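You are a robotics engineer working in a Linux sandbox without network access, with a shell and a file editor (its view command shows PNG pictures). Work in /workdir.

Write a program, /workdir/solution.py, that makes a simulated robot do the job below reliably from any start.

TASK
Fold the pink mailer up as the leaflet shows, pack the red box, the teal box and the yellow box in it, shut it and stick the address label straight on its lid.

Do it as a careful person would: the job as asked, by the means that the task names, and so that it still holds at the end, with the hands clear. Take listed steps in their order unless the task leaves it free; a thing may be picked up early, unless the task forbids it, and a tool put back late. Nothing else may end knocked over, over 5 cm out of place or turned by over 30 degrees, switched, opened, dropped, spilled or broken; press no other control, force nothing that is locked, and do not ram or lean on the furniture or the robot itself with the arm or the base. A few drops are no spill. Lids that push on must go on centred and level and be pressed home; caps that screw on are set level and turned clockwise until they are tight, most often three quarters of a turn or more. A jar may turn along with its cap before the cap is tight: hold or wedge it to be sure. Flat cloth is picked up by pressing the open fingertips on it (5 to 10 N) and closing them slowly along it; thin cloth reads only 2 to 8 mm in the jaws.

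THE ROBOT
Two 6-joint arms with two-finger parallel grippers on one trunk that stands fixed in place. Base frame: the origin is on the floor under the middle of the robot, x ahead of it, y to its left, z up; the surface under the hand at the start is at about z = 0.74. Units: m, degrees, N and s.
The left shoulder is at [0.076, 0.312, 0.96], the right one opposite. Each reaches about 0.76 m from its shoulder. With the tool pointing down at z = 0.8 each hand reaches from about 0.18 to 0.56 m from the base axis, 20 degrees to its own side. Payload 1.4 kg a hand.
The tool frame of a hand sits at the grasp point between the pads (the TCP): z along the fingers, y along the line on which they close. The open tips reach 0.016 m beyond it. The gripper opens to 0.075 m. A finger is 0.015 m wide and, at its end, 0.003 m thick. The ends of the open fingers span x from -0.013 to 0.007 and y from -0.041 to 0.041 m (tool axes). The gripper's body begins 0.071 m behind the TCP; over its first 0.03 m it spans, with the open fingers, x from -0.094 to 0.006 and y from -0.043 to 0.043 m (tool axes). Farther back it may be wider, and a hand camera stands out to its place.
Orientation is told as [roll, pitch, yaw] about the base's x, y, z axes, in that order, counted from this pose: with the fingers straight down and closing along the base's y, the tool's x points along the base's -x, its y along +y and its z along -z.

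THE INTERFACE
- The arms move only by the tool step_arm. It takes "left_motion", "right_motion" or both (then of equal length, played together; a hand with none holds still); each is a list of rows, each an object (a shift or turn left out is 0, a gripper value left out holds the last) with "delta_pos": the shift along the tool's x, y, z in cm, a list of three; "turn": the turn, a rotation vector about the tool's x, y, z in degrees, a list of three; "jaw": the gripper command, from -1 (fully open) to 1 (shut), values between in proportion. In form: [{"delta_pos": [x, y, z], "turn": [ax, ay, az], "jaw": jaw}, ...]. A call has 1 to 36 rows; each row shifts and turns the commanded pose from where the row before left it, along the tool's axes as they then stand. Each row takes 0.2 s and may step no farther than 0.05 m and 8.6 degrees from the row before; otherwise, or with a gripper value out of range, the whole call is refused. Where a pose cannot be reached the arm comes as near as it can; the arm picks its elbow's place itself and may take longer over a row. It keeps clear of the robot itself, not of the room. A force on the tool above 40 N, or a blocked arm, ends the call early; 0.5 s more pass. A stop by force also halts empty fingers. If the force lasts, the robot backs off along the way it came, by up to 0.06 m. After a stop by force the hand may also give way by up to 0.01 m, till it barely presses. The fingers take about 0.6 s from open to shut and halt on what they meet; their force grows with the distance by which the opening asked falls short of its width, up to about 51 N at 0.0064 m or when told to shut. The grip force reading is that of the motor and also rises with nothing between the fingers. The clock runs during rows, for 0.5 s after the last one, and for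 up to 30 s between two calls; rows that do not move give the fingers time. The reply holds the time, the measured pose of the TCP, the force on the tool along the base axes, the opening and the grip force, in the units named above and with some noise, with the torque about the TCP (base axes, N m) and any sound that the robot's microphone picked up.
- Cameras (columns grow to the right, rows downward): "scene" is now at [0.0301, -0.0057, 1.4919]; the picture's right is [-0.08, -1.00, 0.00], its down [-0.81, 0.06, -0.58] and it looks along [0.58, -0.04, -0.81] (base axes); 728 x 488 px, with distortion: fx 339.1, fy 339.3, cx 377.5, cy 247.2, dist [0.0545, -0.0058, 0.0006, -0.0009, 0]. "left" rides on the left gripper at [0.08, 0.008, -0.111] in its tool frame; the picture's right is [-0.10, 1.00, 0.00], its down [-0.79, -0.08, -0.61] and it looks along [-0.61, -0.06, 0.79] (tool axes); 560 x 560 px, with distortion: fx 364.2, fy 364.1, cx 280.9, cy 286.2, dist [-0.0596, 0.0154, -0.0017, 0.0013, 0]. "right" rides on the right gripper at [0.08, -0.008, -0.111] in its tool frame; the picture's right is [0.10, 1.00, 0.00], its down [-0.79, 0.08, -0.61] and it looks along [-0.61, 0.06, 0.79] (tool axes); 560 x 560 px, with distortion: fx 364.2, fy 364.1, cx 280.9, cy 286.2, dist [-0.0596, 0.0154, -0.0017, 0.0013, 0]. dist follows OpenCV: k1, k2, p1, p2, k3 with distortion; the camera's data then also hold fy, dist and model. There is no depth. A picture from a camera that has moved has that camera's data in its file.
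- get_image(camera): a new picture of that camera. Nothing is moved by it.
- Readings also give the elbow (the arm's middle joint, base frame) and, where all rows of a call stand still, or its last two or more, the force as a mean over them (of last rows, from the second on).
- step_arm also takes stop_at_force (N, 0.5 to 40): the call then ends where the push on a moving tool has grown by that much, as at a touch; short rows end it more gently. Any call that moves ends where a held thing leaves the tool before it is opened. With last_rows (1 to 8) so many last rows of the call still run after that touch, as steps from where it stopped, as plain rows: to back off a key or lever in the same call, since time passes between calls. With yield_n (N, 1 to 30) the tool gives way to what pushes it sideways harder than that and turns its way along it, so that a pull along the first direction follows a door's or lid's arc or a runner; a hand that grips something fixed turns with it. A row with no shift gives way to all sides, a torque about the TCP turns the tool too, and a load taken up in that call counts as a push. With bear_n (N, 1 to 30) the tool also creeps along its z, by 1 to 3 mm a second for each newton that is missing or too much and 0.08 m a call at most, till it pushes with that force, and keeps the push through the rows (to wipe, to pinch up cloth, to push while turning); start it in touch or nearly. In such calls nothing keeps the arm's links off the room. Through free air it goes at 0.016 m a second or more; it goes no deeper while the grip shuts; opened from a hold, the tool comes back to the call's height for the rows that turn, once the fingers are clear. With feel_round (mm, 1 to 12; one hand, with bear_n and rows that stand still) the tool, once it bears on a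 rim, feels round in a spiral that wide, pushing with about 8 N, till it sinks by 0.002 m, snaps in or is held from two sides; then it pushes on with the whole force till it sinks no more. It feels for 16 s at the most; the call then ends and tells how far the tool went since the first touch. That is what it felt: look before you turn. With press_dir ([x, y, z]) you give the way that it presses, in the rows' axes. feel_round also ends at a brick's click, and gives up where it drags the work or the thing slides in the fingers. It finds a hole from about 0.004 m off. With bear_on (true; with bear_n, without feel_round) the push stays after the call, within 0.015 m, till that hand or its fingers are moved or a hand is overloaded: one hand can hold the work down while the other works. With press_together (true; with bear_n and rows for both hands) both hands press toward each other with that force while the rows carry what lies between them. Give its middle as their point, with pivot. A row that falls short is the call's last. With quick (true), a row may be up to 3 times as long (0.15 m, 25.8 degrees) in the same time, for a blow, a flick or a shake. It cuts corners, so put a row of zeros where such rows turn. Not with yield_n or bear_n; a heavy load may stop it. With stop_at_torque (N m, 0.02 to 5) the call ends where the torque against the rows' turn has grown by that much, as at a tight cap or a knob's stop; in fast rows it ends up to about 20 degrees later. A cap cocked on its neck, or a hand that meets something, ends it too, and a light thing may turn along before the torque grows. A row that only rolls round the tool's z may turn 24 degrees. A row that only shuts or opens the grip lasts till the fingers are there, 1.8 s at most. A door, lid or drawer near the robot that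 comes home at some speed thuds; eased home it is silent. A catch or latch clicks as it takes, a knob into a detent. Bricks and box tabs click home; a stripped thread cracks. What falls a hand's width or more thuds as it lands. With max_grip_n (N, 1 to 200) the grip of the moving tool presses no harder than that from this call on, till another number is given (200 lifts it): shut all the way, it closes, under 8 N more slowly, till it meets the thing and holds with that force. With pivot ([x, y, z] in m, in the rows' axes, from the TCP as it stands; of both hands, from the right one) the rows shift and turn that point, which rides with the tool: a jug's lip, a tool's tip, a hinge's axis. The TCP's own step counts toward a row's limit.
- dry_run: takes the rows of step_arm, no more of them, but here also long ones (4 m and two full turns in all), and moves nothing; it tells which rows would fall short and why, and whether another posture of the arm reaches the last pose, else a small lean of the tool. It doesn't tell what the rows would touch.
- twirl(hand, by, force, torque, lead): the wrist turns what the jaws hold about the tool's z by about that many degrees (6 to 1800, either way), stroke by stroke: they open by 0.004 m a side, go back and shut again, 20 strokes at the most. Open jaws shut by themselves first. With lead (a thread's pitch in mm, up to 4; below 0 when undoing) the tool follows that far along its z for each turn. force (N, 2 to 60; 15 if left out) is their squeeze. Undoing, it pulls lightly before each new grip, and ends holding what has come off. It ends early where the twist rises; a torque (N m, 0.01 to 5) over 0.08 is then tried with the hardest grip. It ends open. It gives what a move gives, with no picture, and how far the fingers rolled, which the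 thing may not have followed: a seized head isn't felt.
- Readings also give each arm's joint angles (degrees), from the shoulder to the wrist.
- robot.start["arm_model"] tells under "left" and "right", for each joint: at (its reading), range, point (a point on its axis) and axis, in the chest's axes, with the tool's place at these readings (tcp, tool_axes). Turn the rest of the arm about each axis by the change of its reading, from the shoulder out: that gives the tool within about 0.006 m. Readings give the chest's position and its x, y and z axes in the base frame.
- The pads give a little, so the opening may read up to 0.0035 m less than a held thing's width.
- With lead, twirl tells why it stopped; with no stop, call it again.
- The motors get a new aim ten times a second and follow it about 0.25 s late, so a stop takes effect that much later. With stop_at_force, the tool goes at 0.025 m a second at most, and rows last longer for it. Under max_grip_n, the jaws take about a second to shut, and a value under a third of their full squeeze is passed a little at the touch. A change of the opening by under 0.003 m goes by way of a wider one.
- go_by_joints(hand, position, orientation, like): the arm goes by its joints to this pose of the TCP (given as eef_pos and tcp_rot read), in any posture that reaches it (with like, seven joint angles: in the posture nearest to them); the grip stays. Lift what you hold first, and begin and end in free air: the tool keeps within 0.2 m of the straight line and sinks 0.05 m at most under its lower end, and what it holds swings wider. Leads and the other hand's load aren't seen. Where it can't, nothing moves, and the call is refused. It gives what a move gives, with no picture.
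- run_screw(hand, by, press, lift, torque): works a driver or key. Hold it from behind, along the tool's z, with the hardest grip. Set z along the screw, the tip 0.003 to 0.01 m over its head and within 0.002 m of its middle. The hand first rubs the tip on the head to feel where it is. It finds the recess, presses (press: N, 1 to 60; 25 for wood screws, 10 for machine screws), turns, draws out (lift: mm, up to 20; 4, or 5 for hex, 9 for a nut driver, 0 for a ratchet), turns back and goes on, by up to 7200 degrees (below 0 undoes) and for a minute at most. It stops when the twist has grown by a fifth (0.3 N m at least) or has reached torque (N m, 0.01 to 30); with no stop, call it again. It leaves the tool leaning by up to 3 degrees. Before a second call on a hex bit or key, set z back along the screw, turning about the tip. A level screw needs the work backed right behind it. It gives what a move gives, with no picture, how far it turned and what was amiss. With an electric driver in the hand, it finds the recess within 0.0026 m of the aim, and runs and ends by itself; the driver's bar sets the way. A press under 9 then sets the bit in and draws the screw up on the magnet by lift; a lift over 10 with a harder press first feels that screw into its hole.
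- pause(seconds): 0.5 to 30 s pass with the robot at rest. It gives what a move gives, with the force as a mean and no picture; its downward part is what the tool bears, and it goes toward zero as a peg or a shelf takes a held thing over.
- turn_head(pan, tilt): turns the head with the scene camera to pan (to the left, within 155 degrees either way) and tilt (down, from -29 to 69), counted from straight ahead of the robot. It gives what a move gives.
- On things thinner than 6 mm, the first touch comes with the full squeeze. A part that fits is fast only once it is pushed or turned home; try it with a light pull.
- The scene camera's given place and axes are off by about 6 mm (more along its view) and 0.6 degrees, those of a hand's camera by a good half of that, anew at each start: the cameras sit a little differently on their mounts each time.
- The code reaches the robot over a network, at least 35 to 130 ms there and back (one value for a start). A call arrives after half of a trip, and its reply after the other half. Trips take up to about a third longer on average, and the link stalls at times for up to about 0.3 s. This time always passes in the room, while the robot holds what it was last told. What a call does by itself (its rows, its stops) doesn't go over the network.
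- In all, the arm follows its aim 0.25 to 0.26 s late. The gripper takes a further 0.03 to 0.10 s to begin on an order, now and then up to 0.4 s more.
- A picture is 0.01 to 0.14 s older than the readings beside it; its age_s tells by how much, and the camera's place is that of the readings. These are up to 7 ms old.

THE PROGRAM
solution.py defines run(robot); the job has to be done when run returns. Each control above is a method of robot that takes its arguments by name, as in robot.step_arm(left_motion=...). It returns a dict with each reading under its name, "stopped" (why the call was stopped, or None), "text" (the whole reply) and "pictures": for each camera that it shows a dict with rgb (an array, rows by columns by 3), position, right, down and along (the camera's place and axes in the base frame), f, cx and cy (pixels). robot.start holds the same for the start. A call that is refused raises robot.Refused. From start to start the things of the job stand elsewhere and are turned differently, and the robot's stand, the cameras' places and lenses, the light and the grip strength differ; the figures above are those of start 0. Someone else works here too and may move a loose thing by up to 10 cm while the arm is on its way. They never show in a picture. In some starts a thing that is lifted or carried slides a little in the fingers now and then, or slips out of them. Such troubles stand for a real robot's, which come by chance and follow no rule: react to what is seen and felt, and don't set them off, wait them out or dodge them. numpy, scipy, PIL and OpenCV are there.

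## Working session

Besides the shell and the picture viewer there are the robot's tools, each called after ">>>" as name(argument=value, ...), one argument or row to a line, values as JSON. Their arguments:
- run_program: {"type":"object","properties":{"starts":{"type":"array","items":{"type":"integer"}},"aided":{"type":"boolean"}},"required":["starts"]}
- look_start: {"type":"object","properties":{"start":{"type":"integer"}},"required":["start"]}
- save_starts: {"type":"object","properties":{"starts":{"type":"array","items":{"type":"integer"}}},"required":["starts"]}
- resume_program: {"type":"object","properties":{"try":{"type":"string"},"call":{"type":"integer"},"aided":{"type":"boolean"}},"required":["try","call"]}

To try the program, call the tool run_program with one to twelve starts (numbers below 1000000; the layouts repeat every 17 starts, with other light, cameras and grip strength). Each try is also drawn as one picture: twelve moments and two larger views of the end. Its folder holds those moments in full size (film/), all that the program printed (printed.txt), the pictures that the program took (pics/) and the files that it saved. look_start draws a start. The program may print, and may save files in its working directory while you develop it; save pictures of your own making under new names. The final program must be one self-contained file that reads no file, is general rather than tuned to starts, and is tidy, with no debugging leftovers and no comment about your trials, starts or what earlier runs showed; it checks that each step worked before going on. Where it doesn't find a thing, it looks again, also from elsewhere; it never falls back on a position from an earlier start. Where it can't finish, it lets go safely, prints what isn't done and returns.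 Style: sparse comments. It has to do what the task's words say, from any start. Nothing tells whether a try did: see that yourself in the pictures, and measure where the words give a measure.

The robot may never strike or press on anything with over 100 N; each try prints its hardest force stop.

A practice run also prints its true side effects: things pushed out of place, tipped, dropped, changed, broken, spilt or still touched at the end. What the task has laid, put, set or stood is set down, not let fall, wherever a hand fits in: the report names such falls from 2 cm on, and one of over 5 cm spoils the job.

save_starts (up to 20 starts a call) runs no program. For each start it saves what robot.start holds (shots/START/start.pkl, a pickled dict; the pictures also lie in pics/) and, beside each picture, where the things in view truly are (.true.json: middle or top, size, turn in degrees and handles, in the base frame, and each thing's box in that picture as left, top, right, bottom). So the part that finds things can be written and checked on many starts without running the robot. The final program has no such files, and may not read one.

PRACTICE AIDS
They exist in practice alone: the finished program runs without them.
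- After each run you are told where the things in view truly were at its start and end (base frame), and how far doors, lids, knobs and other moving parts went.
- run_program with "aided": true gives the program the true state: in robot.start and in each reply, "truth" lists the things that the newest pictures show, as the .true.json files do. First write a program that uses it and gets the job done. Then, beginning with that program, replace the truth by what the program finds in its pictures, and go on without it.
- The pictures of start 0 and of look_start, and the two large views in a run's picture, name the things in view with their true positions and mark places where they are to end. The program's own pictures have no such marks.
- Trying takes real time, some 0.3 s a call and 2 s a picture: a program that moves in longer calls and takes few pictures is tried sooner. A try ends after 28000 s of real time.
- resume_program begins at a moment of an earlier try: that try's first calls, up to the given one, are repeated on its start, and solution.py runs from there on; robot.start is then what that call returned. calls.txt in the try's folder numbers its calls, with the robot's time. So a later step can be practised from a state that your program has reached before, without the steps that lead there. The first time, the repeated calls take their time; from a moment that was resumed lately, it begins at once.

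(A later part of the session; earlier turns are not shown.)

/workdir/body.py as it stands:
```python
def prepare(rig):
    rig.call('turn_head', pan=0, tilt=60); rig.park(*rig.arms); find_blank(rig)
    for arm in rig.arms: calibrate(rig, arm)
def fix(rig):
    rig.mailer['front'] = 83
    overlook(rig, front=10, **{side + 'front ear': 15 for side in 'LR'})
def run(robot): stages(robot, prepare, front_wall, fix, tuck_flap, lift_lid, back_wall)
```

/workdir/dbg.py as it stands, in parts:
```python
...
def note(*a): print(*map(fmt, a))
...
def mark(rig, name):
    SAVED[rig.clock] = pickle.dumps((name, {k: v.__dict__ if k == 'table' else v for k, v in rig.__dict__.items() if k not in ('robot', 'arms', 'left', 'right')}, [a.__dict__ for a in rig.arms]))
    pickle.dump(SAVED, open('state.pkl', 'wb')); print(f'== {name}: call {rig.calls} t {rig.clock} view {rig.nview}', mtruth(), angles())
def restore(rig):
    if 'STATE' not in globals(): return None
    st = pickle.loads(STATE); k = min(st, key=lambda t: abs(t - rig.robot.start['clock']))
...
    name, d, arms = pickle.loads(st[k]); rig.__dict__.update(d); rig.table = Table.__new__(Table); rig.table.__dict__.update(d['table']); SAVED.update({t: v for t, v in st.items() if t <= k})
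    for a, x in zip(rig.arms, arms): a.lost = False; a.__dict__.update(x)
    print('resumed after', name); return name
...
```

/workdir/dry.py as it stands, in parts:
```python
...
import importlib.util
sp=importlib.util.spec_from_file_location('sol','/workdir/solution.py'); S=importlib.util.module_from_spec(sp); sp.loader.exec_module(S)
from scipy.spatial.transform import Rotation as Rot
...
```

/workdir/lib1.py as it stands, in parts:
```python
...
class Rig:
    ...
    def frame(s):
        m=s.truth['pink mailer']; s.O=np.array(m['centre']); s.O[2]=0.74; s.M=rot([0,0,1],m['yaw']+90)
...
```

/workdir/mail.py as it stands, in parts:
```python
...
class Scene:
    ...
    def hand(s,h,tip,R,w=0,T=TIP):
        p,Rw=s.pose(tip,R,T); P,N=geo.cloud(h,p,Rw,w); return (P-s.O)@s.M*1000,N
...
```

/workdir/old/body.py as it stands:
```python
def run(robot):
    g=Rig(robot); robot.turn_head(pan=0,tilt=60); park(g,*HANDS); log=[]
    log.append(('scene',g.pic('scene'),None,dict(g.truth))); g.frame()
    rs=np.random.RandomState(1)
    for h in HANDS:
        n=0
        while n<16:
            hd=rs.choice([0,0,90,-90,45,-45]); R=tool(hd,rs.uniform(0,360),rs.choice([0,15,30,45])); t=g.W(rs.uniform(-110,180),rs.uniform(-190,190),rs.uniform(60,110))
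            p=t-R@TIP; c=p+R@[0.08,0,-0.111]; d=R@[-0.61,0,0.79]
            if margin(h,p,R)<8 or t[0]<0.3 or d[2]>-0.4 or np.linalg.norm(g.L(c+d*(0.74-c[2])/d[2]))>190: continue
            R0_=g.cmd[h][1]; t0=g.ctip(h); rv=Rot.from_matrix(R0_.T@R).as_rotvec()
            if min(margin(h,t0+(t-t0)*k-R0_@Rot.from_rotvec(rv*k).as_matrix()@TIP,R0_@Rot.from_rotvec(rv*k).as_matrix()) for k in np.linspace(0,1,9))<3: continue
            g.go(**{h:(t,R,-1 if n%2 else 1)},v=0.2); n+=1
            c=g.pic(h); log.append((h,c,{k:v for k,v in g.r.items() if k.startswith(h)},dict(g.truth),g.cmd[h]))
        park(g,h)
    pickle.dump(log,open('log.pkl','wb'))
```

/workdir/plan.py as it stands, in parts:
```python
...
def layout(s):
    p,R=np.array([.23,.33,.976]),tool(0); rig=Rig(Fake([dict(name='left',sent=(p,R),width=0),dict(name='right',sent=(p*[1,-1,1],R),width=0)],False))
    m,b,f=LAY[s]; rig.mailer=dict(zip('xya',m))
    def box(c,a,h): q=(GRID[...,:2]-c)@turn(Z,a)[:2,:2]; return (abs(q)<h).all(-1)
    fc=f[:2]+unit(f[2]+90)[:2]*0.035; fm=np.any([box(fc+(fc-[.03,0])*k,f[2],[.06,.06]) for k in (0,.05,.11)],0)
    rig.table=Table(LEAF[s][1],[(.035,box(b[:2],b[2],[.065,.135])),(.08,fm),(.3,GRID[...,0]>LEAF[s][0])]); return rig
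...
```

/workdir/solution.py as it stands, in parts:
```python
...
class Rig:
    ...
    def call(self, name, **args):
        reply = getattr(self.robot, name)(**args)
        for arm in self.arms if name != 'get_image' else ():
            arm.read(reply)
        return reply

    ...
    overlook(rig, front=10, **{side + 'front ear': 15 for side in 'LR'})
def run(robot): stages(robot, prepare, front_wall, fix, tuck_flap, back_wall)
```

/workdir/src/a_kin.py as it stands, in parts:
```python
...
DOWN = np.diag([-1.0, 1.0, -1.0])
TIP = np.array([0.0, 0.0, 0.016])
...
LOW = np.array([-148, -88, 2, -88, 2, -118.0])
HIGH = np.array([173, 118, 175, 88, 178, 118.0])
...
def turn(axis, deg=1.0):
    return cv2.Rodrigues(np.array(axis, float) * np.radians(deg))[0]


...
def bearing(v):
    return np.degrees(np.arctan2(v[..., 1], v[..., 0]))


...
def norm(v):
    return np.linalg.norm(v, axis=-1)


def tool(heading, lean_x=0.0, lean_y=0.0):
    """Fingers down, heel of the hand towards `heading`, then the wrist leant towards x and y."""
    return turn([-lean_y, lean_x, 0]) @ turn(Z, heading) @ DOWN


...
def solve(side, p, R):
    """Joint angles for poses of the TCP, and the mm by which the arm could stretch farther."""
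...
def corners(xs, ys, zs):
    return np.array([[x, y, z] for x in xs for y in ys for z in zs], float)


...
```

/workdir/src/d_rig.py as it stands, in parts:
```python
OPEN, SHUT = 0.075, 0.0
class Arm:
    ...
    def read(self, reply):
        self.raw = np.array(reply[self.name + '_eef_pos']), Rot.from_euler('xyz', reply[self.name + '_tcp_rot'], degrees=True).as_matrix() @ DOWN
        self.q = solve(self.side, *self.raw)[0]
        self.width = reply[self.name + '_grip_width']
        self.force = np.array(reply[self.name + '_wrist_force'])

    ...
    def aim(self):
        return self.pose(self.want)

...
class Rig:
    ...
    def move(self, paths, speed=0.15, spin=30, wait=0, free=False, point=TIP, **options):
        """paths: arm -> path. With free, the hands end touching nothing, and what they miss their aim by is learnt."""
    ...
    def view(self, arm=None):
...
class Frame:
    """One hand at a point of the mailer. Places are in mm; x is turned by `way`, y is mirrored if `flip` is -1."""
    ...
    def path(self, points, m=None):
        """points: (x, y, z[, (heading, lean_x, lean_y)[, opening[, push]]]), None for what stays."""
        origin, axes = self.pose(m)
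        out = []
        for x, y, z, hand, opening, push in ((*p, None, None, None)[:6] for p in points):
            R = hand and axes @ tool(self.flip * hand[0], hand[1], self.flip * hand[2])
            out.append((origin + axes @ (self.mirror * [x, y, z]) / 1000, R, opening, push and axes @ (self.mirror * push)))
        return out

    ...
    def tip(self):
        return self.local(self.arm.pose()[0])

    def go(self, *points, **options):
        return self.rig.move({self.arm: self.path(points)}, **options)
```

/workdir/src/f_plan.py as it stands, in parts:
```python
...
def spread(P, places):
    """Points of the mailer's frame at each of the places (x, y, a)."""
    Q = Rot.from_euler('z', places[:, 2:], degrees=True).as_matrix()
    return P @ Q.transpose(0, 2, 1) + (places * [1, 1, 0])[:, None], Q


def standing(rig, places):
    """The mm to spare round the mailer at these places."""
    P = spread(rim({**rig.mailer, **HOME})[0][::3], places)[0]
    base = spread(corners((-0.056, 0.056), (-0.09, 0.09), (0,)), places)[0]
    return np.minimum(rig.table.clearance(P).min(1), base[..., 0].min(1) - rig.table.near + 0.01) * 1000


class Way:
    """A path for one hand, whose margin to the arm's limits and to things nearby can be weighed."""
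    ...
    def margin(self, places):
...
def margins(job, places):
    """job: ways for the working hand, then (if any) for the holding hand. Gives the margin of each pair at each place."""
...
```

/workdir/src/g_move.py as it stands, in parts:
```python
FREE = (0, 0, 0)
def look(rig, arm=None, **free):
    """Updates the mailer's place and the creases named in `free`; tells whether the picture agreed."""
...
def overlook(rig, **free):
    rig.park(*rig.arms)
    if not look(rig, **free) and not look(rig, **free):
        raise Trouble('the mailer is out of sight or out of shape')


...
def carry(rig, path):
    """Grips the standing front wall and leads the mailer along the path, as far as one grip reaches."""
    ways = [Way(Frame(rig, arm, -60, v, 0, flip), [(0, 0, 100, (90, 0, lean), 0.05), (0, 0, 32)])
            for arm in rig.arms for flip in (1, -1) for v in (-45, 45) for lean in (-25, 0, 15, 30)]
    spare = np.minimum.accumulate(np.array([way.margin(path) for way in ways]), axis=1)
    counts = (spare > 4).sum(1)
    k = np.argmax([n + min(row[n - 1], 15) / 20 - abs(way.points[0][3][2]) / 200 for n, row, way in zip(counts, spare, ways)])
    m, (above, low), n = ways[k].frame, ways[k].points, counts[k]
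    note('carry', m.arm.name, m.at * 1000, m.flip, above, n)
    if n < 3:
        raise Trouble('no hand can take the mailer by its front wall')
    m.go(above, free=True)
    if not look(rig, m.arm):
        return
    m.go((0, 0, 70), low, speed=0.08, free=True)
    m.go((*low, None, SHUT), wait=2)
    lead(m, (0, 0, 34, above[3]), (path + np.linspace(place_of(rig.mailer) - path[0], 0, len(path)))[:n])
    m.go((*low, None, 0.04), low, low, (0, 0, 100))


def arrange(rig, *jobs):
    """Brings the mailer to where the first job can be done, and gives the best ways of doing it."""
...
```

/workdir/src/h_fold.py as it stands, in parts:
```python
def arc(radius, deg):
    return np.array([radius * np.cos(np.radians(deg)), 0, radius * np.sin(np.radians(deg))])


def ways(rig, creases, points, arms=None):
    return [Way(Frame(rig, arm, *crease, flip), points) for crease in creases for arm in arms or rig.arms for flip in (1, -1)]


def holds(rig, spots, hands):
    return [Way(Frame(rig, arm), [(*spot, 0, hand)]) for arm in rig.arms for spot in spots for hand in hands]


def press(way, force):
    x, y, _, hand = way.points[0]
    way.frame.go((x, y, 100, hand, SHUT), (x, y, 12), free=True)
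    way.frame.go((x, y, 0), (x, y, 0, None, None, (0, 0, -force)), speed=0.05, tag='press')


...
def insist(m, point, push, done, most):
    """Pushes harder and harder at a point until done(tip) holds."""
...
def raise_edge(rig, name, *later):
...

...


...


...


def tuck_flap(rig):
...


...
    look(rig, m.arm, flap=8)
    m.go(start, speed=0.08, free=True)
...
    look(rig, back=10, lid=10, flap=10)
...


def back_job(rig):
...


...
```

>>> resume_program(
  try="045_start11",
  call=83,
  aided=true,
)

```text
start 11: the program ran to its end; ended at 194 s after 48 calls; force stops 0; side effects: none; picture: runs/049_start11/film.png
truly, at the start (base frame, m): pink mailer middle [0.423, 0.003, 0.741], turned -123.0 degrees; red box middle [0.363, 0.278, 0.759], turned 95.0 degrees; pink mailer inside top [0.426, 0.001, 0.742], turned -123.0 degrees; teal box middle [0.447, 0.285, 0.76], turned 95.0 degrees; yellow box middle [0.532, 0.292, 0.759], turned 95.0 degrees; address label middle [0.436, -0.399, 0.815], turned -88.0 degrees; pink mailer right front ear middle [0.289, -0.045, 0.741], turned to -0.0 degrees (shut 90.0, open 0.0); pink mailer right wall top middle [0.337, -0.127, 0.741], turned to 0.0 degrees (shut 90.0, open 0.0); pink mailer right outer wall middle [0.356, -0.099, 0.741], turned to -0.0 degrees (shut 90.0, open 0.0); pink mailer right inner wall middle [0.319, -0.154, 0.741], turned to 0.0 degrees (shut 90.0, open 0.0); pink mailer front wall middle [0.351, 0.051, 0.741], turned to 0.0 degrees (shut 90.0, open 0.0); pink mailer right back ear middle [0.432, -0.139, 0.741], turned to 0.0 degrees (shut 90.0, open 0.0); pink mailer back wall middle [0.496, -0.045, 0.741], turned to -0.0 degrees (shut 90.0, open 0.0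); pink mailer left front ear middle [0.414, 0.144, 0.741], turned to -0.0 degrees (shut 90.0, open 0.0); pink mailer right lid wing middle [0.51, -0.181, 0.741], turned to 0.0 degrees (shut 90.0, open 0.0); pink mailer left outer wall middle [0.49, 0.105, 0.741], turned to -0.0 degrees (shut 90.0, open 0.0)
truly, at the end (base frame, m): pink mailer middle [0.424, 0.047, 0.741], turned -162.0 degrees; red box middle [0.363, 0.278, 0.759], turned 95.0 degrees; pink mailer inside top [0.425, 0.044, 0.742], turned -162.0 degrees; teal box middle [0.447, 0.285, 0.76], turned 95.0 degrees; yellow box middle [0.532, 0.292, 0.759], turned 95.0 degrees; address label middle [0.436, -0.399, 0.815], turned -88.0 degrees; purple gift board middle [0.447, 0.285, 0.745], turned 95.0 degrees; pink mailer right front ear middle [0.296, 0.079, 0.768], turned to -18.6 degrees (shut 90.0, open 0.0); pink mailer front wall middle [0.404, 0.107, 0.771], turned to 77.6 degrees (shut 90.0, open 0.0); label feeder middle [0.479, -0.398, 0.777], turned -88.0 degrees; pink mailer left front ear middle [0.508, 0.149, 0.768], turned to -18.6 degrees (shut 90.0, open 0.0); pink mailer right outer wall middle [0.308, 0.009, 0.741], turned to 0.0 degrees (shut 90.0, open 0.0); pink mailer right wall top middle [0.277, -0.002, 0.741], turned to -0.0 degrees (shut 90.0, open 0.0); pink mailer right inner wall middle [0.245, -0.012, 0.741], turned to -0.0 degrees (shut 90.0, open 0.0); pink mailer tuck flap middle [0.45, -0.03, 0.889], turned to -1.9 degrees (shut 90.0, open 0.0); yellow polishing cloth middle [0.59, 0.477, 0.757], its own corners [[0.492, 0.499, 0.741], [0.532, 0.48, 0.742], [0.667, 0.432, 0.741], [0.653, 0.562, 0.741]], 27% lying open
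truly, parts that move: pink mailer right front ear turns from 90 (shut) to 0 (open) degrees: -0 at the start, -22.8 to -0 on the way, -18.6 at the end; pink mailer right wall top turns from 90 (shut) to 0 (open) degrees: 0 at the start, 0 to 0 on the way, -0 at the end; pink mailer right outer wall turns from 90 (shut) to 0 (open) degrees: -0 at the start, -0 to -0 on the way, 0 at the end; pink mailer right inner wall turns from 90 (shut) to 0 (open) degrees: 0 at the start, 0 to 0 on the way, -0 at the end; pink mailer front wall turns from 90 (shut) to 0 (open) degrees: 0 at the start, 0 to 89.6 on the way, 77.6 at the end; pink mailer right back ear turns from 90 (shut) to 0 (open) degrees: 0 at the start, 0 to 0 on the way, 0 at the end; pink mailer back wall turns from 90 (shut) to 0 (open) degrees: -0 at the start, -0.1 to 37.8 on the way, 14.2 at the end; pink mailer left front ear turns from 90 (shut) to 0 (open) degrees: -0 at the start, -22.8 to -0 on the way, -18.6 at the end
ook 32 [2.3 -4.3 -0.7] F88 F14 LFE-23 RFE1 125 0.88
up       r c [264 -40 4] d [13.1 0.4 -0.9] e [-0 -1 -1] w 0 F [5 3 0] | M428,79,-81 FW82 LFE-23 TF14
up       r c [257 -40 43] d [10.2 0 -1.8] e [-0 -1 -0] w 0 F [3 0 -0] | M428,79,-81 BW2 FW82 LFE-23 LID6 TF28
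up       r c [235 -40 91] d [9.6 -0.6 -1.6] e [-0 -1 -0] w 0 F [2 -2 -1] | M428,79,-81 BW10 FW82 LFE-23 LID13 TF33
up       r c [202 -40 132] d [7.9 -0.3 -2.4] e [-0 -1 -0] w 0 F [1 -2 0] | M428,79,-81 BW14 FW82 LFE-23 LID27 TF32
up       r c [166 -40 157] d [5.3 -0.5 -1] e [-1 -1 -1] w 0 F [1 -2 -1] | M428,79,-81 BW15 FW82 LFE-23 LID45 TF26
up       r c [125 -40 171] d [4.8 0.8 -0.3] e [-1 -1 -0] w 0 F [1 -2 -0] | M428,79,-81 BW15 FW82 LFE-23 LID61 TF25
up       r c [86 -40 167] d [2.6 2.5 1.3] e [0 -0 -0] w 0 F [1 -1 -0] | M428,79,-81 BW13 FW82 LFE-23 LID78 TF24
up       r c [53 -40 150] d [0.5 2.3 3.7] e [0 0 -0] w 0 F [2 -4 -0] | M428,79,-81 BW9 FW82 LFE-23 LID97 TF23
up       r c [57 -40 110] d [-2.9 3.7 8.1] e [0 1 0] w 0 F [-1 0 2] | M428,79,-81 FW82 LFE-23 LID113 TF21
up       r c [64 -40 75] d [-11.5 2.7 11.2] e [0 2 0] w 0 F [-1 1 2] | M428,79,-81 FW82 LFE-23 LID127 TF17
up       r c [65 -40 50] d [-10.9 2.1 10] e [-0 2 0] w 0 F [-0 0 2] | M428,79,-81 FW82 LFE-23 LID136 TF16
up       r c [48 -40 47] d [-0.5 0.8 6.8] e [-1 1 -1] w 0 F [4 -4 1] | M428,79,-81 FW82 LFE-23 LID141 TF3
up       r c [32 -40 42] d [7.2 0.9 6.5] e [-0 -1 -1] w 0 F [5 -3 3] | M428,79,-81 BW4 FW82 LFE-23 LID146 TF-19
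lean     r c [32 -40 42] d [7.4 0.9 4.8] e [-1 -1 -1] w 0 F [4 -2 5] | M428,79,-81 BW3 FW82 LFE-23 LLW-4 LID147 RLW-4 TF-20
gone     l c [-150 55 110] d [0.7 -1.9 -3.4] e [-0 -0 -0] w 0 F [1 2 0] | M429,82,-81 BW7 FW81 LFE-23 LID146 RLW-5
over     r c [19 -40 31] d [-1.6 1.8 3.3] e [0 -0 -0] w 0 F [1 -2 3] | M429,82,-81 BW28 FW81 LID148 RFE-23 RLW-8
over     r c [11 -40 18] d [-2.4 2.4 8.8] e [0 0 -0] w 0 F [4 -4 5] | M429,85,-81 BW38 FW77 LID150 RFE-19 RLW-10 TF-8
insist   r c [11 -40 18] d [-2.5 2.8 9.2] e [0 0 -0] w 0 F [1 1 4] | M429,85,-81 BW38 FW77 LID150 RFE-19 RLW-11 TF-8
insist   r c [11 -40 18] d [-2.3 2.4 8] e [0 0 -0] w 0 F [2 -3 6] | M429,85,-81 BW38 FW77 LID150 RFE-19 RLW-12 TF-9
back     r c [146 -40 140] d [0.1 1 3.1] e [-0 -0 -0] w 0 F [-1 -1 -1] | M424,47,-72 BW14 FW78 LFE-19 LID91 TF-2
   look 35 [-10.9 -23 12] F86 B78 LID6 F22 LFE-23 RFE3 LBE8 RBE-3 262 0.57
   look 36 [-10.9 -22.8 12] F86 B77 LID7 F22 LFE-23 RFE3 LBE3 RBE-3 259 0.57
TROUBLE the mailer is out of sight or out of shape
```

```bash
cd /workdir && python3 - <<'E'
p='src/h_fold.py'; s=open(p).read()
a=s.index("def back_job")
s=s[:a]+'''LIFT = ((30, 25), (48, 22), (66, 15), (85, 5), (104, -4))


def back_holds(rig):
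    return holds(rig, [(-10, v) for v in (-55, 55)], [(h, x, y) for h in (90, -90) for x, y in ((-20, 0), (-19, 20), (-19, -20))])


def lid_job(rig):
    scoop = [(224, 0, 10, (90, 25, 0), 0.036), (193, 0, 11), (185, 0, 50), (166, 0, 97)]
    return [ways(rig, [(56, v, 0) for v in (-40, 0, 40)], scoop + [(*arc(208, a), (90, lean, 0)) for a, lean in LIFT]), back_holds(rig)]


def tuck_flap(rig):
    raise_edge(rig, 'flap', lid_job(rig), back_job(rig))


def lift_lid(rig):
    """Scoops up the flap, grips it and pulls lid and back wall upright, keeping them taut."""
    work, hold = arrange(rig, lid_job(rig), back_job(rig))
    m, (start, *scoop) = work.frame, work.points[:4]
    m.go((start[0], 0, 60, *start[3:]), free=True)
    press(hold, 16)
    look(rig, m.arm, flap=8)
    m.go(start, speed=0.08, free=True)
    m.go(*scoop, speed=0.08, tag='scoop')
    m.go((176, 0, 91, None, SHUT), wait=3, tag='grip')
    for deg, lean in LIFT:
        m.go((*arc(norm(m.tip()[::2]), deg), (90, lean, 0), None, tuple(arc(3, deg))), speed=0.1, tag='pull')
    radius = norm(m.tip()[::2])
    m.go((*arc(radius, 85), (90, 8, 0), None, FREE), (*arc(radius, 62), (90, 25, 0)), tag='down')
    m.go((*arc(radius, 62), None, 0.03), arc(radius + 45, 60), tag='off')
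    rig.mailer.update(back=45, lid=10, flap=12)
    look(rig, back=10, lid=10, flap=10)
    rig.held = hold.arm.name, hold.points


def back_job(rig):
    sweep = [(125, 0, 120, (90, 35, 0)), (115, 0, 25), (60, 0, 36), arc(48, 68), (*arc(48, 85), (90, 30, 0)), arc(48, 100), (*arc(48, 120), (90, 20, 0)), arc(48, 140), arc(48, 158)]
    return [ways(rig, [(56, v, 0) for v in (-40, 0, 40)], sweep), back_holds(rig)]


def back_wall(rig):
    work, hold = arrange(rig, back_job(rig))
    note(rig.held, hold.points)
    hold = Way(Frame(rig, hold.arm), rig.held[1])
    m, (start, *sweep) = work.frame, work.points
    m.go((190, 0, 190, start[3], SHUT), (170, 0, 100), sweep[0], free=True, tag='behind')
    for k, p in enumerate(sweep[1:-2]):
        m.go((*p, None, None)[:5] + ((-1.5, 0, 0) if k > 1 else None,), speed=0.08, tag='up')
    rig.view()
    x, y = hold.points[0][:2]
    m.go((*sweep[-3], None, (-1, 0, -3)), tag='lean')
    hold.frame.go((x, y, 0, None, None, FREE), (x - 35, y, 75), (x - 140, y, 110), tag='gone')
    for p in sweep[-2:]:
        m.go(p, speed=0.08, tag='over')
    insist(m, sweep[-1], (-0.3, 0, -1), lambda p: bearing(p[::2] - [0, 2]) > 152, 7)
    rig.view()
    m.go((-35, 0, 40, None, None, FREE), (10, 0, 50, (90, 30, 0)), (70, 0, 60), (90, 0, 140), tag='back')
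    rig.mailer.update(back=83, lid=3, flap=12)
    rig.move({m.arm: [(m.arm.aim()[0] + 0.07 * Z,)], hold.arm: [(hold.arm.aim()[0] + 0.07 * Z,)]})
    overlook(rig, back=10, lid=10, flap=10, **{side + 'back ear': 15 for side in 'LR'})
'''
open(p,'w').write(s)
E
sed -i 's/tuck_flap, back_wall/tuck_flap, lift_lid, back_wall/' body.py; head -16 runs/049*/printed.txt | cut -c1-200; ./mk 049
```

```text
resumed after fix
goal [425 80 -80] -37.75 15.29 12
carry left [-60 -45 0] 1 (0, 0, 100, (90, 0, 0), 0.05) 25
   look 29 [-3.8 -0.9 -0.1] F87 LFE-21 RFE-1 170 0.81
led      l c [-110 80 34] d [1.2 0.4 -0.6] e [0 0 -0] w 1.3 F [0 -0 -1] | M429,81,-81/1 FW90 LFE-23 RFE-23
   look 30 [3 2 -0.2] F89 LFE-23 RFE1 285 0.86
   ways (np.int64(2), np.int64(0)) 14.21
   look 31 [-0.6 1.1 0.1] F89 LFE-23 RFE1 F-1 76 0.97
squeeze  r c [249 -35 -1] d [7.1 -1.4 -0.8] e [-0 -1 -0] w 57.1 F [2 1 27] | M429,80,-80 
rolled   r c [228 -35 -0] d [-0.5 0.2 -1] e [0 0 -0] w 53.5 F [1 -3 20] | M429,80,-80 TF38
left it  r c [266 -36 58] d [0 0 0] e [0 0 0] w 74.7 F [-1 1 -0] | M428,79,-81 TF14
== tuck_flap: call 100 t 154.6 view 31 M428,79,-81 TF14
   ways (np.int64(2), np.int64(6)) 17.08
press    l c [-10 55 0] d [-3.5 -2.3 -0] e [-0 1 -0] w 0 F [-1 -1 14] | M428,79,-81 FW82 LFE-23 TF14
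   look 32 [2.3 -4.3 -0.7] F88 F14 LFE-23 RFE1 125 0.88
up       r c [264 -40 4] d [13.1 0.4 -0.9] e [-0 -1 -1] w 0 F [5 3 0] | M428,79,-81 FW82 LFE-23 TF14
02:40:45
```

>>> resume_program(
  try="045_start11",
  call=83,
  aided=true,
)

```text
start 11: the program ran to its end; ended at 245 s after 70 calls; force stops 0; side effects: none; picture: runs/050_start11/film.png
truly, at the start (base frame, m): pink mailer middle [0.423, 0.003, 0.741], turned -123.0 degrees; red box middle [0.363, 0.278, 0.759], turned 95.0 degrees; pink mailer inside top [0.426, 0.001, 0.742], turned -123.0 degrees; teal box middle [0.447, 0.285, 0.76], turned 95.0 degrees; yellow box middle [0.532, 0.292, 0.759], turned 95.0 degrees; address label middle [0.436, -0.399, 0.815], turned -88.0 degrees; pink mailer right front ear middle [0.289, -0.045, 0.741], turned to -0.0 degrees (shut 90.0, open 0.0); pink mailer right wall top middle [0.337, -0.127, 0.741], turned to 0.0 degrees (shut 90.0, open 0.0); pink mailer right outer wall middle [0.356, -0.099, 0.741], turned to -0.0 degrees (shut 90.0, open 0.0); pink mailer right inner wall middle [0.319, -0.154, 0.741], turned to 0.0 degrees (shut 90.0, open 0.0); pink mailer front wall middle [0.351, 0.051, 0.741], turned to 0.0 degrees (shut 90.0, open 0.0); pink mailer right back ear middle [0.432, -0.139, 0.741], turned to 0.0 degrees (shut 90.0, open 0.0); pink mailer back wall middle [0.496, -0.045, 0.741], turned to -0.0 degrees (shut 90.0, open 0.0); pink mailer left front ear middle [0.414, 0.144, 0.741], turned to -0.0 degrees (shut 90.0, open 0.0); pink mailer right lid wing middle [0.51, -0.181, 0.741], turned to 0.0 degrees (shut 90.0, open 0.0); pink mailer left outer wall middle [0.49, 0.105, 0.741], turned to -0.0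 degrees (shut 90.0, open 0.0)
truly, at the end (base frame, m): pink mailer middle [0.4, -0.054, 0.741], turned -170.0 degrees; red box middle [0.363, 0.278, 0.759], turned 95.0 degrees; pink mailer inside top [0.4, -0.058, 0.742], turned -170.0 degrees; teal box middle [0.447, 0.285, 0.76], turned 95.0 degrees; yellow box middle [0.532, 0.292, 0.759], turned 95.0 degrees; address label middle [0.436, -0.399, 0.815], turned -88.0 degrees; purple gift board middle [0.447, 0.285, 0.745], turned 95.0 degrees; pink mailer right lid wing middle [0.325, -0.243, 0.741], turned to 1.0 degrees (shut 90.0, open 0.0); label feeder middle [0.479, -0.398, 0.777], turned -88.0 degrees; pink mailer tuck flap middle [0.443, -0.305, 0.748], turned to 14.8 degrees (shut 90.0, open 0.0); pink mailer right front ear middle [0.279, -0.007, 0.77], turned to -22.8 degrees (shut 90.0, open 0.0); pink mailer right back ear middle [0.303, -0.157, 0.741], turned to 0.9 degrees (shut 90.0, open 0.0); pink mailer front wall middle [0.39, 0.002, 0.772], turned to 88.6 degrees (shut 90.0, open 0.0); pink mailer lid middle [0.429, -0.224, 0.741], turned to -0.0 degrees (shut 90.0, open 0.0); yellow polishing cloth middle [0.59, 0.477, 0.757], its own corners [[0.492, 0.499, 0.741], [0.532, 0.48, 0.742], [0.667, 0.432, 0.741], [0.653, 0.562, 0.741]], 27% lying open
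truly, parts that move: pink mailer right front ear turns from 90 (shut) to 0 (open) degrees: -0 at the start, -22.8 to -0 on the way, -22.8 at the end; pink mailer right wall top turns from 90 (shut) to 0 (open) degrees: 0 at the start, 0 to 0 on the way, -0 at the end; pink mailer right outer wall turns from 90 (shut) to 0 (open) degrees: -0 at the start, -0 to 0.9 on the way, 0.5 at the end; pink mailer right inner wall turns from 90 (shut) to 0 (open) degrees: 0 at the start, 0 to 0 on the way, -0 at the end; pink mailer front wall turns from 90 (shut) to 0 (open) degrees: 0 at the start, 0 to 90.6 on the way, 88.6 at the end; pink mailer right back ear turns from 90 (shut) to 0 (open) degrees: 0 at the start, 0 to 0.9 on the way, 0.9 at the end; pink mailer back wall turns from 90 (shut) to 0 (open) degrees: -0 at the start, -0.1 to 0.4 on the way, -0 at the end; pink mailer left front ear turns from 90 (shut) to 0 (open) degrees: -0 at the start, -22.8 to -0 on the way, -22.8 at the end
ways (np.int64(2), np.int64(0)) 22.4
   look 31 [-0.1 0.7 0] F89 LFE-22 RFE0 F-1 77 0.99
squeeze  r c [249 -35 -1] d [5.5 -2 -0.3] e [-1 -0 0] w 58.5 F [2 -0 26] | M428,23,-80 
rolled   r c [225 -35 -0] d [0.9 -1.3 -1] e [-0 -0 -0] w 53.8 F [1 -3 20] | M428,23,-80 TF38
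left it  r c [265 -37 59] d [0 0 0] e [0 0 0] w 74.9 F [-1 1 -1] | M427,22,-81 TF15
== tuck_flap: call 100 t 154.4 view 31 M427,22,-81 TF15
goal [395 -40 -80] -29.56 -1.42 8
carry left [-60 -45 0] 1 (0, 0, 100, (90, 0, 0), 0.05) 25
   look 32 [-2.4 -2.9 -0.3] F89 F15 LFE-22 RFE-1 165 0.96
led      l c [-3 -84 34] d [-1.5 3.4 -1.8] e [-0 0 -0] w 1.3 F [-2 -1 0] | M402,-34,-80/1 FW90 LFE-23 RFE-23
   look 33 [7.4 7 0.1] F87 F15 LFE-22 RFE-0 383 0.93
goal [395 -60 -80] -3.74 0 8
carry left [-60 -45 0] 1 (0, 0, 100, (90, 0, 0), 0.05) 25
   look 34 [-4.2 -0.1 -0.1] F89 F15 LFE-22 RFE0 147 0.83
led      l c [-34 -53 34] d [-0.5 0.9 -0.5] e [0 0 -0] w 1.3 F [-1 -2 -0] | M398,-55,-80/1 FW90 LFE-23 RFE-23
   look 35 [3.9 5.7 0.1] F85 F15 LFE-22 RFE-0 354 0.86
goal [395 -60 -80] -0.17 0 8
carry left [-60 -45 0] 1 (0, 0, 100, (90, 0, 0), 0.05) 25
   look 36 [-4.1 -1.4 -0.1] F88 F15 LFE-22 RFE-1 163 0.97
led      l c [-56 -45 34] d [-1.6 -0.7 -1.2] e [0 -0 0] w 1.3 F [-1 -1 -1] | M398,-54,-80/1 FW90 LFE-23 RFE-23
   look 37 [3.7 7.1 0.4] F85 F15 LFE-21 RFE-0 364 0.87
goal [395 -60 -80] -0.29 0 8
carry left [-60 -45 0] 1 (0, 0, 100, (90, 0, 0), 0.05) 25
   look 38 [-2.5 -0.1 -0.3] F87 F15 LFE-22 RFE-0 142 0.68
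led      l c [-53 -47 34] d [-0.7 0.4 -0.9] e [0 -0 -0] w 1.3 F [-1 -1 -0] | M397,-56,-80/1 FW90 LFE-23 RFE-23
   look 39 [2.6 5.7 0] F85 F15 LFE-21 RFE-0 362 0.87
goal [395 -60 -80] 0 0 8
carry left [-60 -45 0] 1 (0, 0, 100, (90, 0, 0), 0.05) 25
   look 40 [-2.5 -1.3 -0.2] F88 F15 LFE-23 RFE-1 130 0.58
   look 41 [0 0 0] F84 F15 LFE-21 RFE-0 362 0.87
goal [395 -60 -80] 0 0 8
carry left [-60 -45 0] 1 (0, 0, 100, (90, 0, 0), 0.05) 25
   look 42 [-3.4 -0.4 -0.2] F88 F15 LFE-22 RFE-1 154 0.81
led      l c [-55 -45 34] d [-2 -0.8 -2] e [-0 0 0] w 1.3 F [-2 -1 0] | M397,-54,-80/1 FW90 LFE-23 RFE-23
   look 43 [2.1 7.5 0.3] F85 F15 LFE-21 RFE-0 375 0.89
goal [395 -60 -80] -0.1 0 8
carry left [-60 -45 0] 1 (0, 0, 100, (90, 0, 0), 0.05) 25
   look 44 [-3.8 -0.9 -0.1] F88 F15 LFE-22 RFE-0 141 0.67
led      l c [-53 -44 34] d [-2.6 1.4 -1] e [-0 1 0] w 1.3 F [-2 -2 0] | M400,-53,-80 FW90 LFE-23 RFE-23
   look 45 [4.8 7.8 0.3] F85 F15 LFE-22 RFE-0 368 0.89
TROUBLE the mailer could not be brought within reach
```

```bash
cd /workdir && cat >> plan.py <<'E'
def why(way,place):
    tips,Q=spread(way.tips,np.array([place],float)); R=Q[0]@way.axes; q,st=solve(way.arm.side,tips[0]-R@TIP,R)
    m=np.minimum(q-LOW,HIGH-q)
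    print(way.arm.name,way.frame.flip,way.frame.at[:2],' '.join(f"{'s' if s+5<x.min() else x.argmin()}:{min(s+5,x.min()):.0f}" for x,s in zip(m,st)), 'tot',way.margin(np.array([place],float)).round())
def amap(rig,job,amin=-180):
    P=corners(np.arange(0.29,0.5,0.015),np.arange(-0.32,0.13,0.02),np.arange(-180,180,10)); ok=standing(rig,P)>8; P=P[ok]; sc=margins(job,P).max((1,2))
    print(' | '.join(f"{a}: {sc[k].max():.0f}@{P[k][sc[k].argmax()][0]*1000:.0f},{P[k][sc[k].argmax()][1]*1000:.0f} n{(sc[k]>9).sum()}" for a in range(-180,180,10) for k in [P[:,2]==a] if k.any() and sc[k].max()>0))
E
cat > t.py <<'E'
exec(open('/workdir/plan.py').read())
rig=layout(11); rig.mailer['front']=83
for p in ([.425,.02,-80],[.395,-.06,-80],[.41,-.1,-70]):
    why(lid_job(rig)[0][2],p); why(back_job(rig)[0][2],p); print([w.margin(np.array([p])).round()[0] for w in lid_job(rig)[1][:12]])
amap(rig,lid_job(rig)[:1]); amap(rig,back_job(rig))
E
python3 t.py
```

```text
right 1 [ 0.056 -0.04 ] 3:38 3:41 3:35 3:29 3:26 3:20 3:14 3:2 s:-22 tot [-22.]
right 1 [ 0.056 -0.04 ] 3:28 3:45 3:50 3:52 3:50 3:51 3:46 3:47 3:49 tot [28.]
[np.float64(59.0), np.float64(40.0), np.float64(31.0), np.float64(-9.0), np.float64(-18.0), np.float64(-3.0), np.float64(49.0), np.float64(-24.0), np.float64(67.0), np.float64(-21.0), np.float64(-29.0), np.float64(-16.0)]
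right 1 [ 0.056 -0.04 ] 3:35 3:39 3:33 3:27 3:24 3:19 3:16 3:12 3:5 tot [-8.]
right 1 [ 0.056 -0.04 ] 3:23 3:41 3:47 3:51 3:52 3:53 3:52 3:54 3:57 tot [10.]
[np.float64(36.0), np.float64(43.0), np.float64(11.0), np.float64(3.0), np.float64(-5.0), np.float64(8.0), np.float64(46.0), np.float64(-24.0), np.float64(69.0), np.float64(-10.0), np.float64(-17.0), np.float64(-6.0)]
right 1 [ 0.056 -0.04 ] 3:10 3:18 3:13 3:9 3:5 3:4 3:6 3:8 3:8 tot [-14.]
right 1 [ 0.056 -0.04 ] 3:2 3:20 3:28 3:33 3:36 3:38 3:43 3:45 3:48 tot [0.]
[np.float64(45.0), np.float64(46.0), np.float64(22.0), np.float64(16.0), np.float64(10.0), np.float64(20.0), np.float64(36.0), np.float64(-22.0), np.float64(58.0), np.float64(4.0), np.float64(-3.0), np.float64(7.0)]
-110: 1@395,-80 n0 | -100: 2@395,-40 n0 | 100: 4@410,-260 n0 | 110: 8@410,-260 n0 | 120: 6@395,-260 n0
-180: 17@470,-40 n8 | -170: 5@500,0 n0 | -160: 14@470,-20 n4 | -150: 26@500,0 n18 | -140: 34@500,-20 n32 | -130: 34@455,0 n45 | -120: 36@410,20 n60 | -110: 38@410,20 n67 | -100: 38@425,20 n69 | -90: 28@425,0 n66 | -80: 24@425,60 n57 | -70: 20@395,60 n22 | 70: 23@395,-120 n11 | 80: 22@410,-80 n15 | 90: 24@410,-100 n26 | 100: 24@410,-140 n27 | 110: 34@395,-120 n44 | 120: 38@410,-140 n47 | 130: 38@440,-120 n45 | 140: 33@485,-100 n35 | 150: 24@500,-80 n25 | 160: 17@485,0 n16 | 170: 17@485,-100 n13
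```

```bash
cd /workdir && python3 - <<'E'
p='src/a_kin.py'; s=open(p).read()
s=s.replace('''def tool(heading, lean_x=0.0, lean_y=0.0):
    """Fingers down, heel of the hand towards `heading`, then the wrist leant towards x and y."""
    return turn([-lean_y, lean_x, 0]) @ turn(Z, heading) @ DOWN''','''def tool(heading, lean_x=0.0, lean_y=0.0, nod=0.0):
    """Fingers down, heel towards `heading`; the wrist leans towards x and y, and by `nod` to the camera's side."""
    return turn([-lean_y, lean_x, 0]) @ turn(Z, heading) @ DOWN @ turn(Y, -nod)''')
open(p,'w').write(s)
p='src/d_rig.py'; s=open(p).read()
s=s.replace("axes @ tool(self.flip * hand[0], hand[1], self.flip * hand[2])","axes @ tool(self.flip * hand[0], hand[1], self.flip * hand[2], *hand[3:])")
s=s.replace("(heading, lean_x, lean_y)[, opening","hand, as for tool()[, opening")
open(p,'w').write(s)
p='src/g_move.py'; s=open(p).read()
s=s.replace("Frame(rig, arm, -60, v, 0, flip)","Frame(rig, arm, -58, v, 0, flip)")
open(p,'w').write(s)
p='src/h_fold.py'; s=open(p).read()
s=s.replace('''    scoop = [(224, 0, 10, (90, 25, 0), 0.036), (193, 0, 11), (185, 0, 50), (166, 0, 97)]
    return [ways(rig, [(56, v, 0) for v in (-40, 0, 40)], scoop + [(*arc(208, a), (90, lean, 0)) for a, lean in LIFT]), back_holds(rig)]
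''','''    scoop = [(224, 0, 10, (90, 25, 0), 0.036), (193, 0, 11), (185, 0, 50), (166, 0, 97, (90, 25, 0, 22))]
    return [ways(rig, [(56, v, 0) for v in (-40, 0, 40)], scoop + [(*arc(208, a), (90, lean, 0, 22)) for a, lean in LIFT]), back_holds(rig)]
''')
s=s.replace("(90, lean, 0), None, tuple(arc(3, deg))","(90, lean, 0, 22), None, tuple(arc(3, deg))").replace("(90, 8, 0), None, FREE), (*arc(radius, 62), (90, 25, 0))","(90, 8, 0, 22), None, FREE), (*arc(radius, 62), (90, 25, 0, 22))")
s=s.replace("m.go((190, 0, 190, start[3], SHUT)","m.go((190, 0, 190, (90, 35, 0, 22), SHUT), (170, 0, 100, start[3])").replace(", (170, 0, 100), sweep[0]",", sweep[0]")
open(p,'w').write(s)
E
cat > t.py <<'E'
exec(open('/workdir/plan.py').read())
rig=layout(11); rig.mailer['front']=83
for p in ([.425,.02,-80],):
    why(lid_job(rig)[0][2],p)
amap(rig,lid_job(rig))
E
python3 t.py; ./mk 050
```

```text
right 1 [ 0.056 -0.04 ] 3:38 3:41 3:35 2:59 4:61 3:54 3:46 3:36 3:24 tot [3.]
-130: 3@455,-80 n0 | -120: 11@455,-80 n1 | -110: 12@410,-20 n1 | -100: 14@395,-20 n5 | -90: 13@395,60 n7 | -80: 20@395,60 n13 | -70: 25@395,60 n15 | 70: 15@395,-100 n2 | 80: 1@410,-100 n0
02:44:50
```

>>> resume_program(
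  try="050_start11",
  call=100,
  aided=true,
)

```text
start 11: the program ran to its end; ended at 182 s after 23 calls; force stops 0; side effects: none; picture: runs/051_start11/film.png
truly, at the start (base frame, m): pink mailer middle [0.423, 0.003, 0.741], turned -123.0 degrees; red box middle [0.363, 0.278, 0.759], turned 95.0 degrees; pink mailer inside top [0.426, 0.001, 0.742], turned -123.0 degrees; teal box middle [0.447, 0.285, 0.76], turned 95.0 degrees; yellow box middle [0.532, 0.292, 0.759], turned 95.0 degrees; address label middle [0.436, -0.399, 0.815], turned -88.0 degrees; pink mailer right front ear middle [0.289, -0.045, 0.741], turned to -0.0 degrees (shut 90.0, open 0.0); pink mailer right wall top middle [0.337, -0.127, 0.741], turned to 0.0 degrees (shut 90.0, open 0.0); pink mailer right outer wall middle [0.356, -0.099, 0.741], turned to -0.0 degrees (shut 90.0, open 0.0); pink mailer right inner wall middle [0.319, -0.154, 0.741], turned to 0.0 degrees (shut 90.0, open 0.0); pink mailer front wall middle [0.351, 0.051, 0.741], turned to 0.0 degrees (shut 90.0, open 0.0); pink mailer right back ear middle [0.432, -0.139, 0.741], turned to 0.0 degrees (shut 90.0, open 0.0); pink mailer back wall middle [0.496, -0.045, 0.741], turned to -0.0 degrees (shut 90.0, open 0.0); pink mailer left front ear middle [0.414, 0.144, 0.741], turned to -0.0 degrees (shut 90.0, open 0.0); pink mailer right lid wing middle [0.51, -0.181, 0.741], turned to 0.0 degrees (shut 90.0, open 0.0); pink mailer left outer wall middle [0.49, 0.105, 0.741], turned to -0.0 degrees (shut 90.0, open 0.0)
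truly, at the end (base frame, m): pink mailer middle [0.427, 0.022, 0.741], turned -171.0 degrees; pink mailer inside top [0.428, 0.018, 0.742], turned -171.0 degrees; yellow box middle [0.532, 0.292, 0.759], turned 95.0 degrees; address label middle [0.436, -0.399, 0.815], turned -88.0 degrees; pink mailer right outer wall middle [0.307, 0.002, 0.741], turned to 0.0 degrees (shut 90.0, open 0.0); pink mailer front wall middle [0.418, 0.078, 0.772], turned to 88.4 degrees (shut 90.0, open 0.0); pink mailer back wall middle [0.441, -0.064, 0.741], turned to -0.0 degrees (shut 90.0, open 0.0); pink mailer right back ear middle [0.329, -0.08, 0.741], turned to 0.0 degrees (shut 90.0, open 0.0); pink mailer right front ear middle [0.307, 0.07, 0.77], turned to -22.8 degrees (shut 90.0, open 0.0); pink mailer right wall top middle [0.274, -0.003, 0.741], turned to 0.0 degrees (shut 90.0, open 0.0); pink mailer right inner wall middle [0.242, -0.008, 0.741], turned to -0.0 degrees (shut 90.0, open 0.0); pink mailer right lid wing middle [0.351, -0.167, 0.741], turned to 0.2 degrees (shut 90.0, open 0.0); pink mailer lid middle [0.455, -0.148, 0.741], turned to 0.0 degrees (shut 90.0, open 0.0); pink mailer left back ear middle [0.553, -0.044, 0.741], turned to 0.3 degrees (shut 90.0, open 0.0); pink mailer left front ear middle [0.526, 0.106, 0.77], turned to -22.8 degrees (shut 90.0, open 0.0); pink mailer left outer wall middle [0.548, 0.042, 0.741], turned to 0.0 degrees (shut 90.0, open 0.0)
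truly, parts that move: pink mailer right front ear turns from 90 (shut) to 0 (open) degrees: -0 at the start, -22.8 to -0 on the way, -22.8 at the end; pink mailer right wall top turns from 90 (shut) to 0 (open) degrees: 0 at the start, 0 to 0 on the way, 0 at the end; pink mailer right outer wall turns from 90 (shut) to 0 (open) degrees: -0 at the start, -0 to -0 on the way, 0 at the end; pink mailer right inner wall turns from 90 (shut) to 0 (open) degrees: 0 at the start, 0 to 0 on the way, -0 at the end; pink mailer front wall turns from 90 (shut) to 0 (open) degrees: 0 at the start, 0 to 90.6 on the way, 88.4 at the end; pink mailer right back ear turns from 90 (shut) to 0 (open) degrees: 0 at the start, 0 to 0 on the way, 0 at the end; pink mailer back wall turns from 90 (shut) to 0 (open) degrees: -0 at the start, -0.1 to 0.4 on the way, -0 at the end; pink mailer left front ear turns from 90 (shut) to 0 (open) degrees: -0 at the start, -22.8 to -0 on the way, -22.8 at the end
TROUBLE the left arm could not be calibrated
```

```bash
cd /workdir && cat > mk <<'E'
#!/bin/sh
cd /workdir; cat src/*.py dbg.py body.py > solution.py
if [ -n "$1" ]; then python3 - "$1" <<'P'
import glob,pickle,sys
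d=glob.glob(f'runs/{sys.argv[1]}*/state.pkl')[0]; raw=open(d,'rb').read(); open('solution.py','a').write(f'STATE={raw!r}\n')
calls=[l.split() for l in open(d.replace('state.pkl','calls.txt'))]
print(d.split('/')[1], {pickle.loads(v)[0]: max([int(c[0]) for c in calls if float(c[1])<t+0.05 and c[3]!='get_image'] or [0]) for t,v in pickle.loads(raw).items()})
P
fi; python3 -m pyflakes solution.py 2>/dev/null | head; python3 -c "import ast;ast.parse(open('solution.py').read())"; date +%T
E
python3 - <<'E'
s=open('dbg.py').read()
s=s.replace("    if abs(k - rig.robot.start['clock']) > 0.7: return None","    if rig.robot.start['clock'] < 0.5: return None\n    assert abs(k - rig.robot.start['clock']) < 0.7, (list(st), rig.robot.start['clock'])")
open('dbg.py','w').write(s)
E
./mk 050
```

```text
050_start11 {'prepare': 45, 'fix': 82, 'tuck_flap': 99}
02:47:42
```

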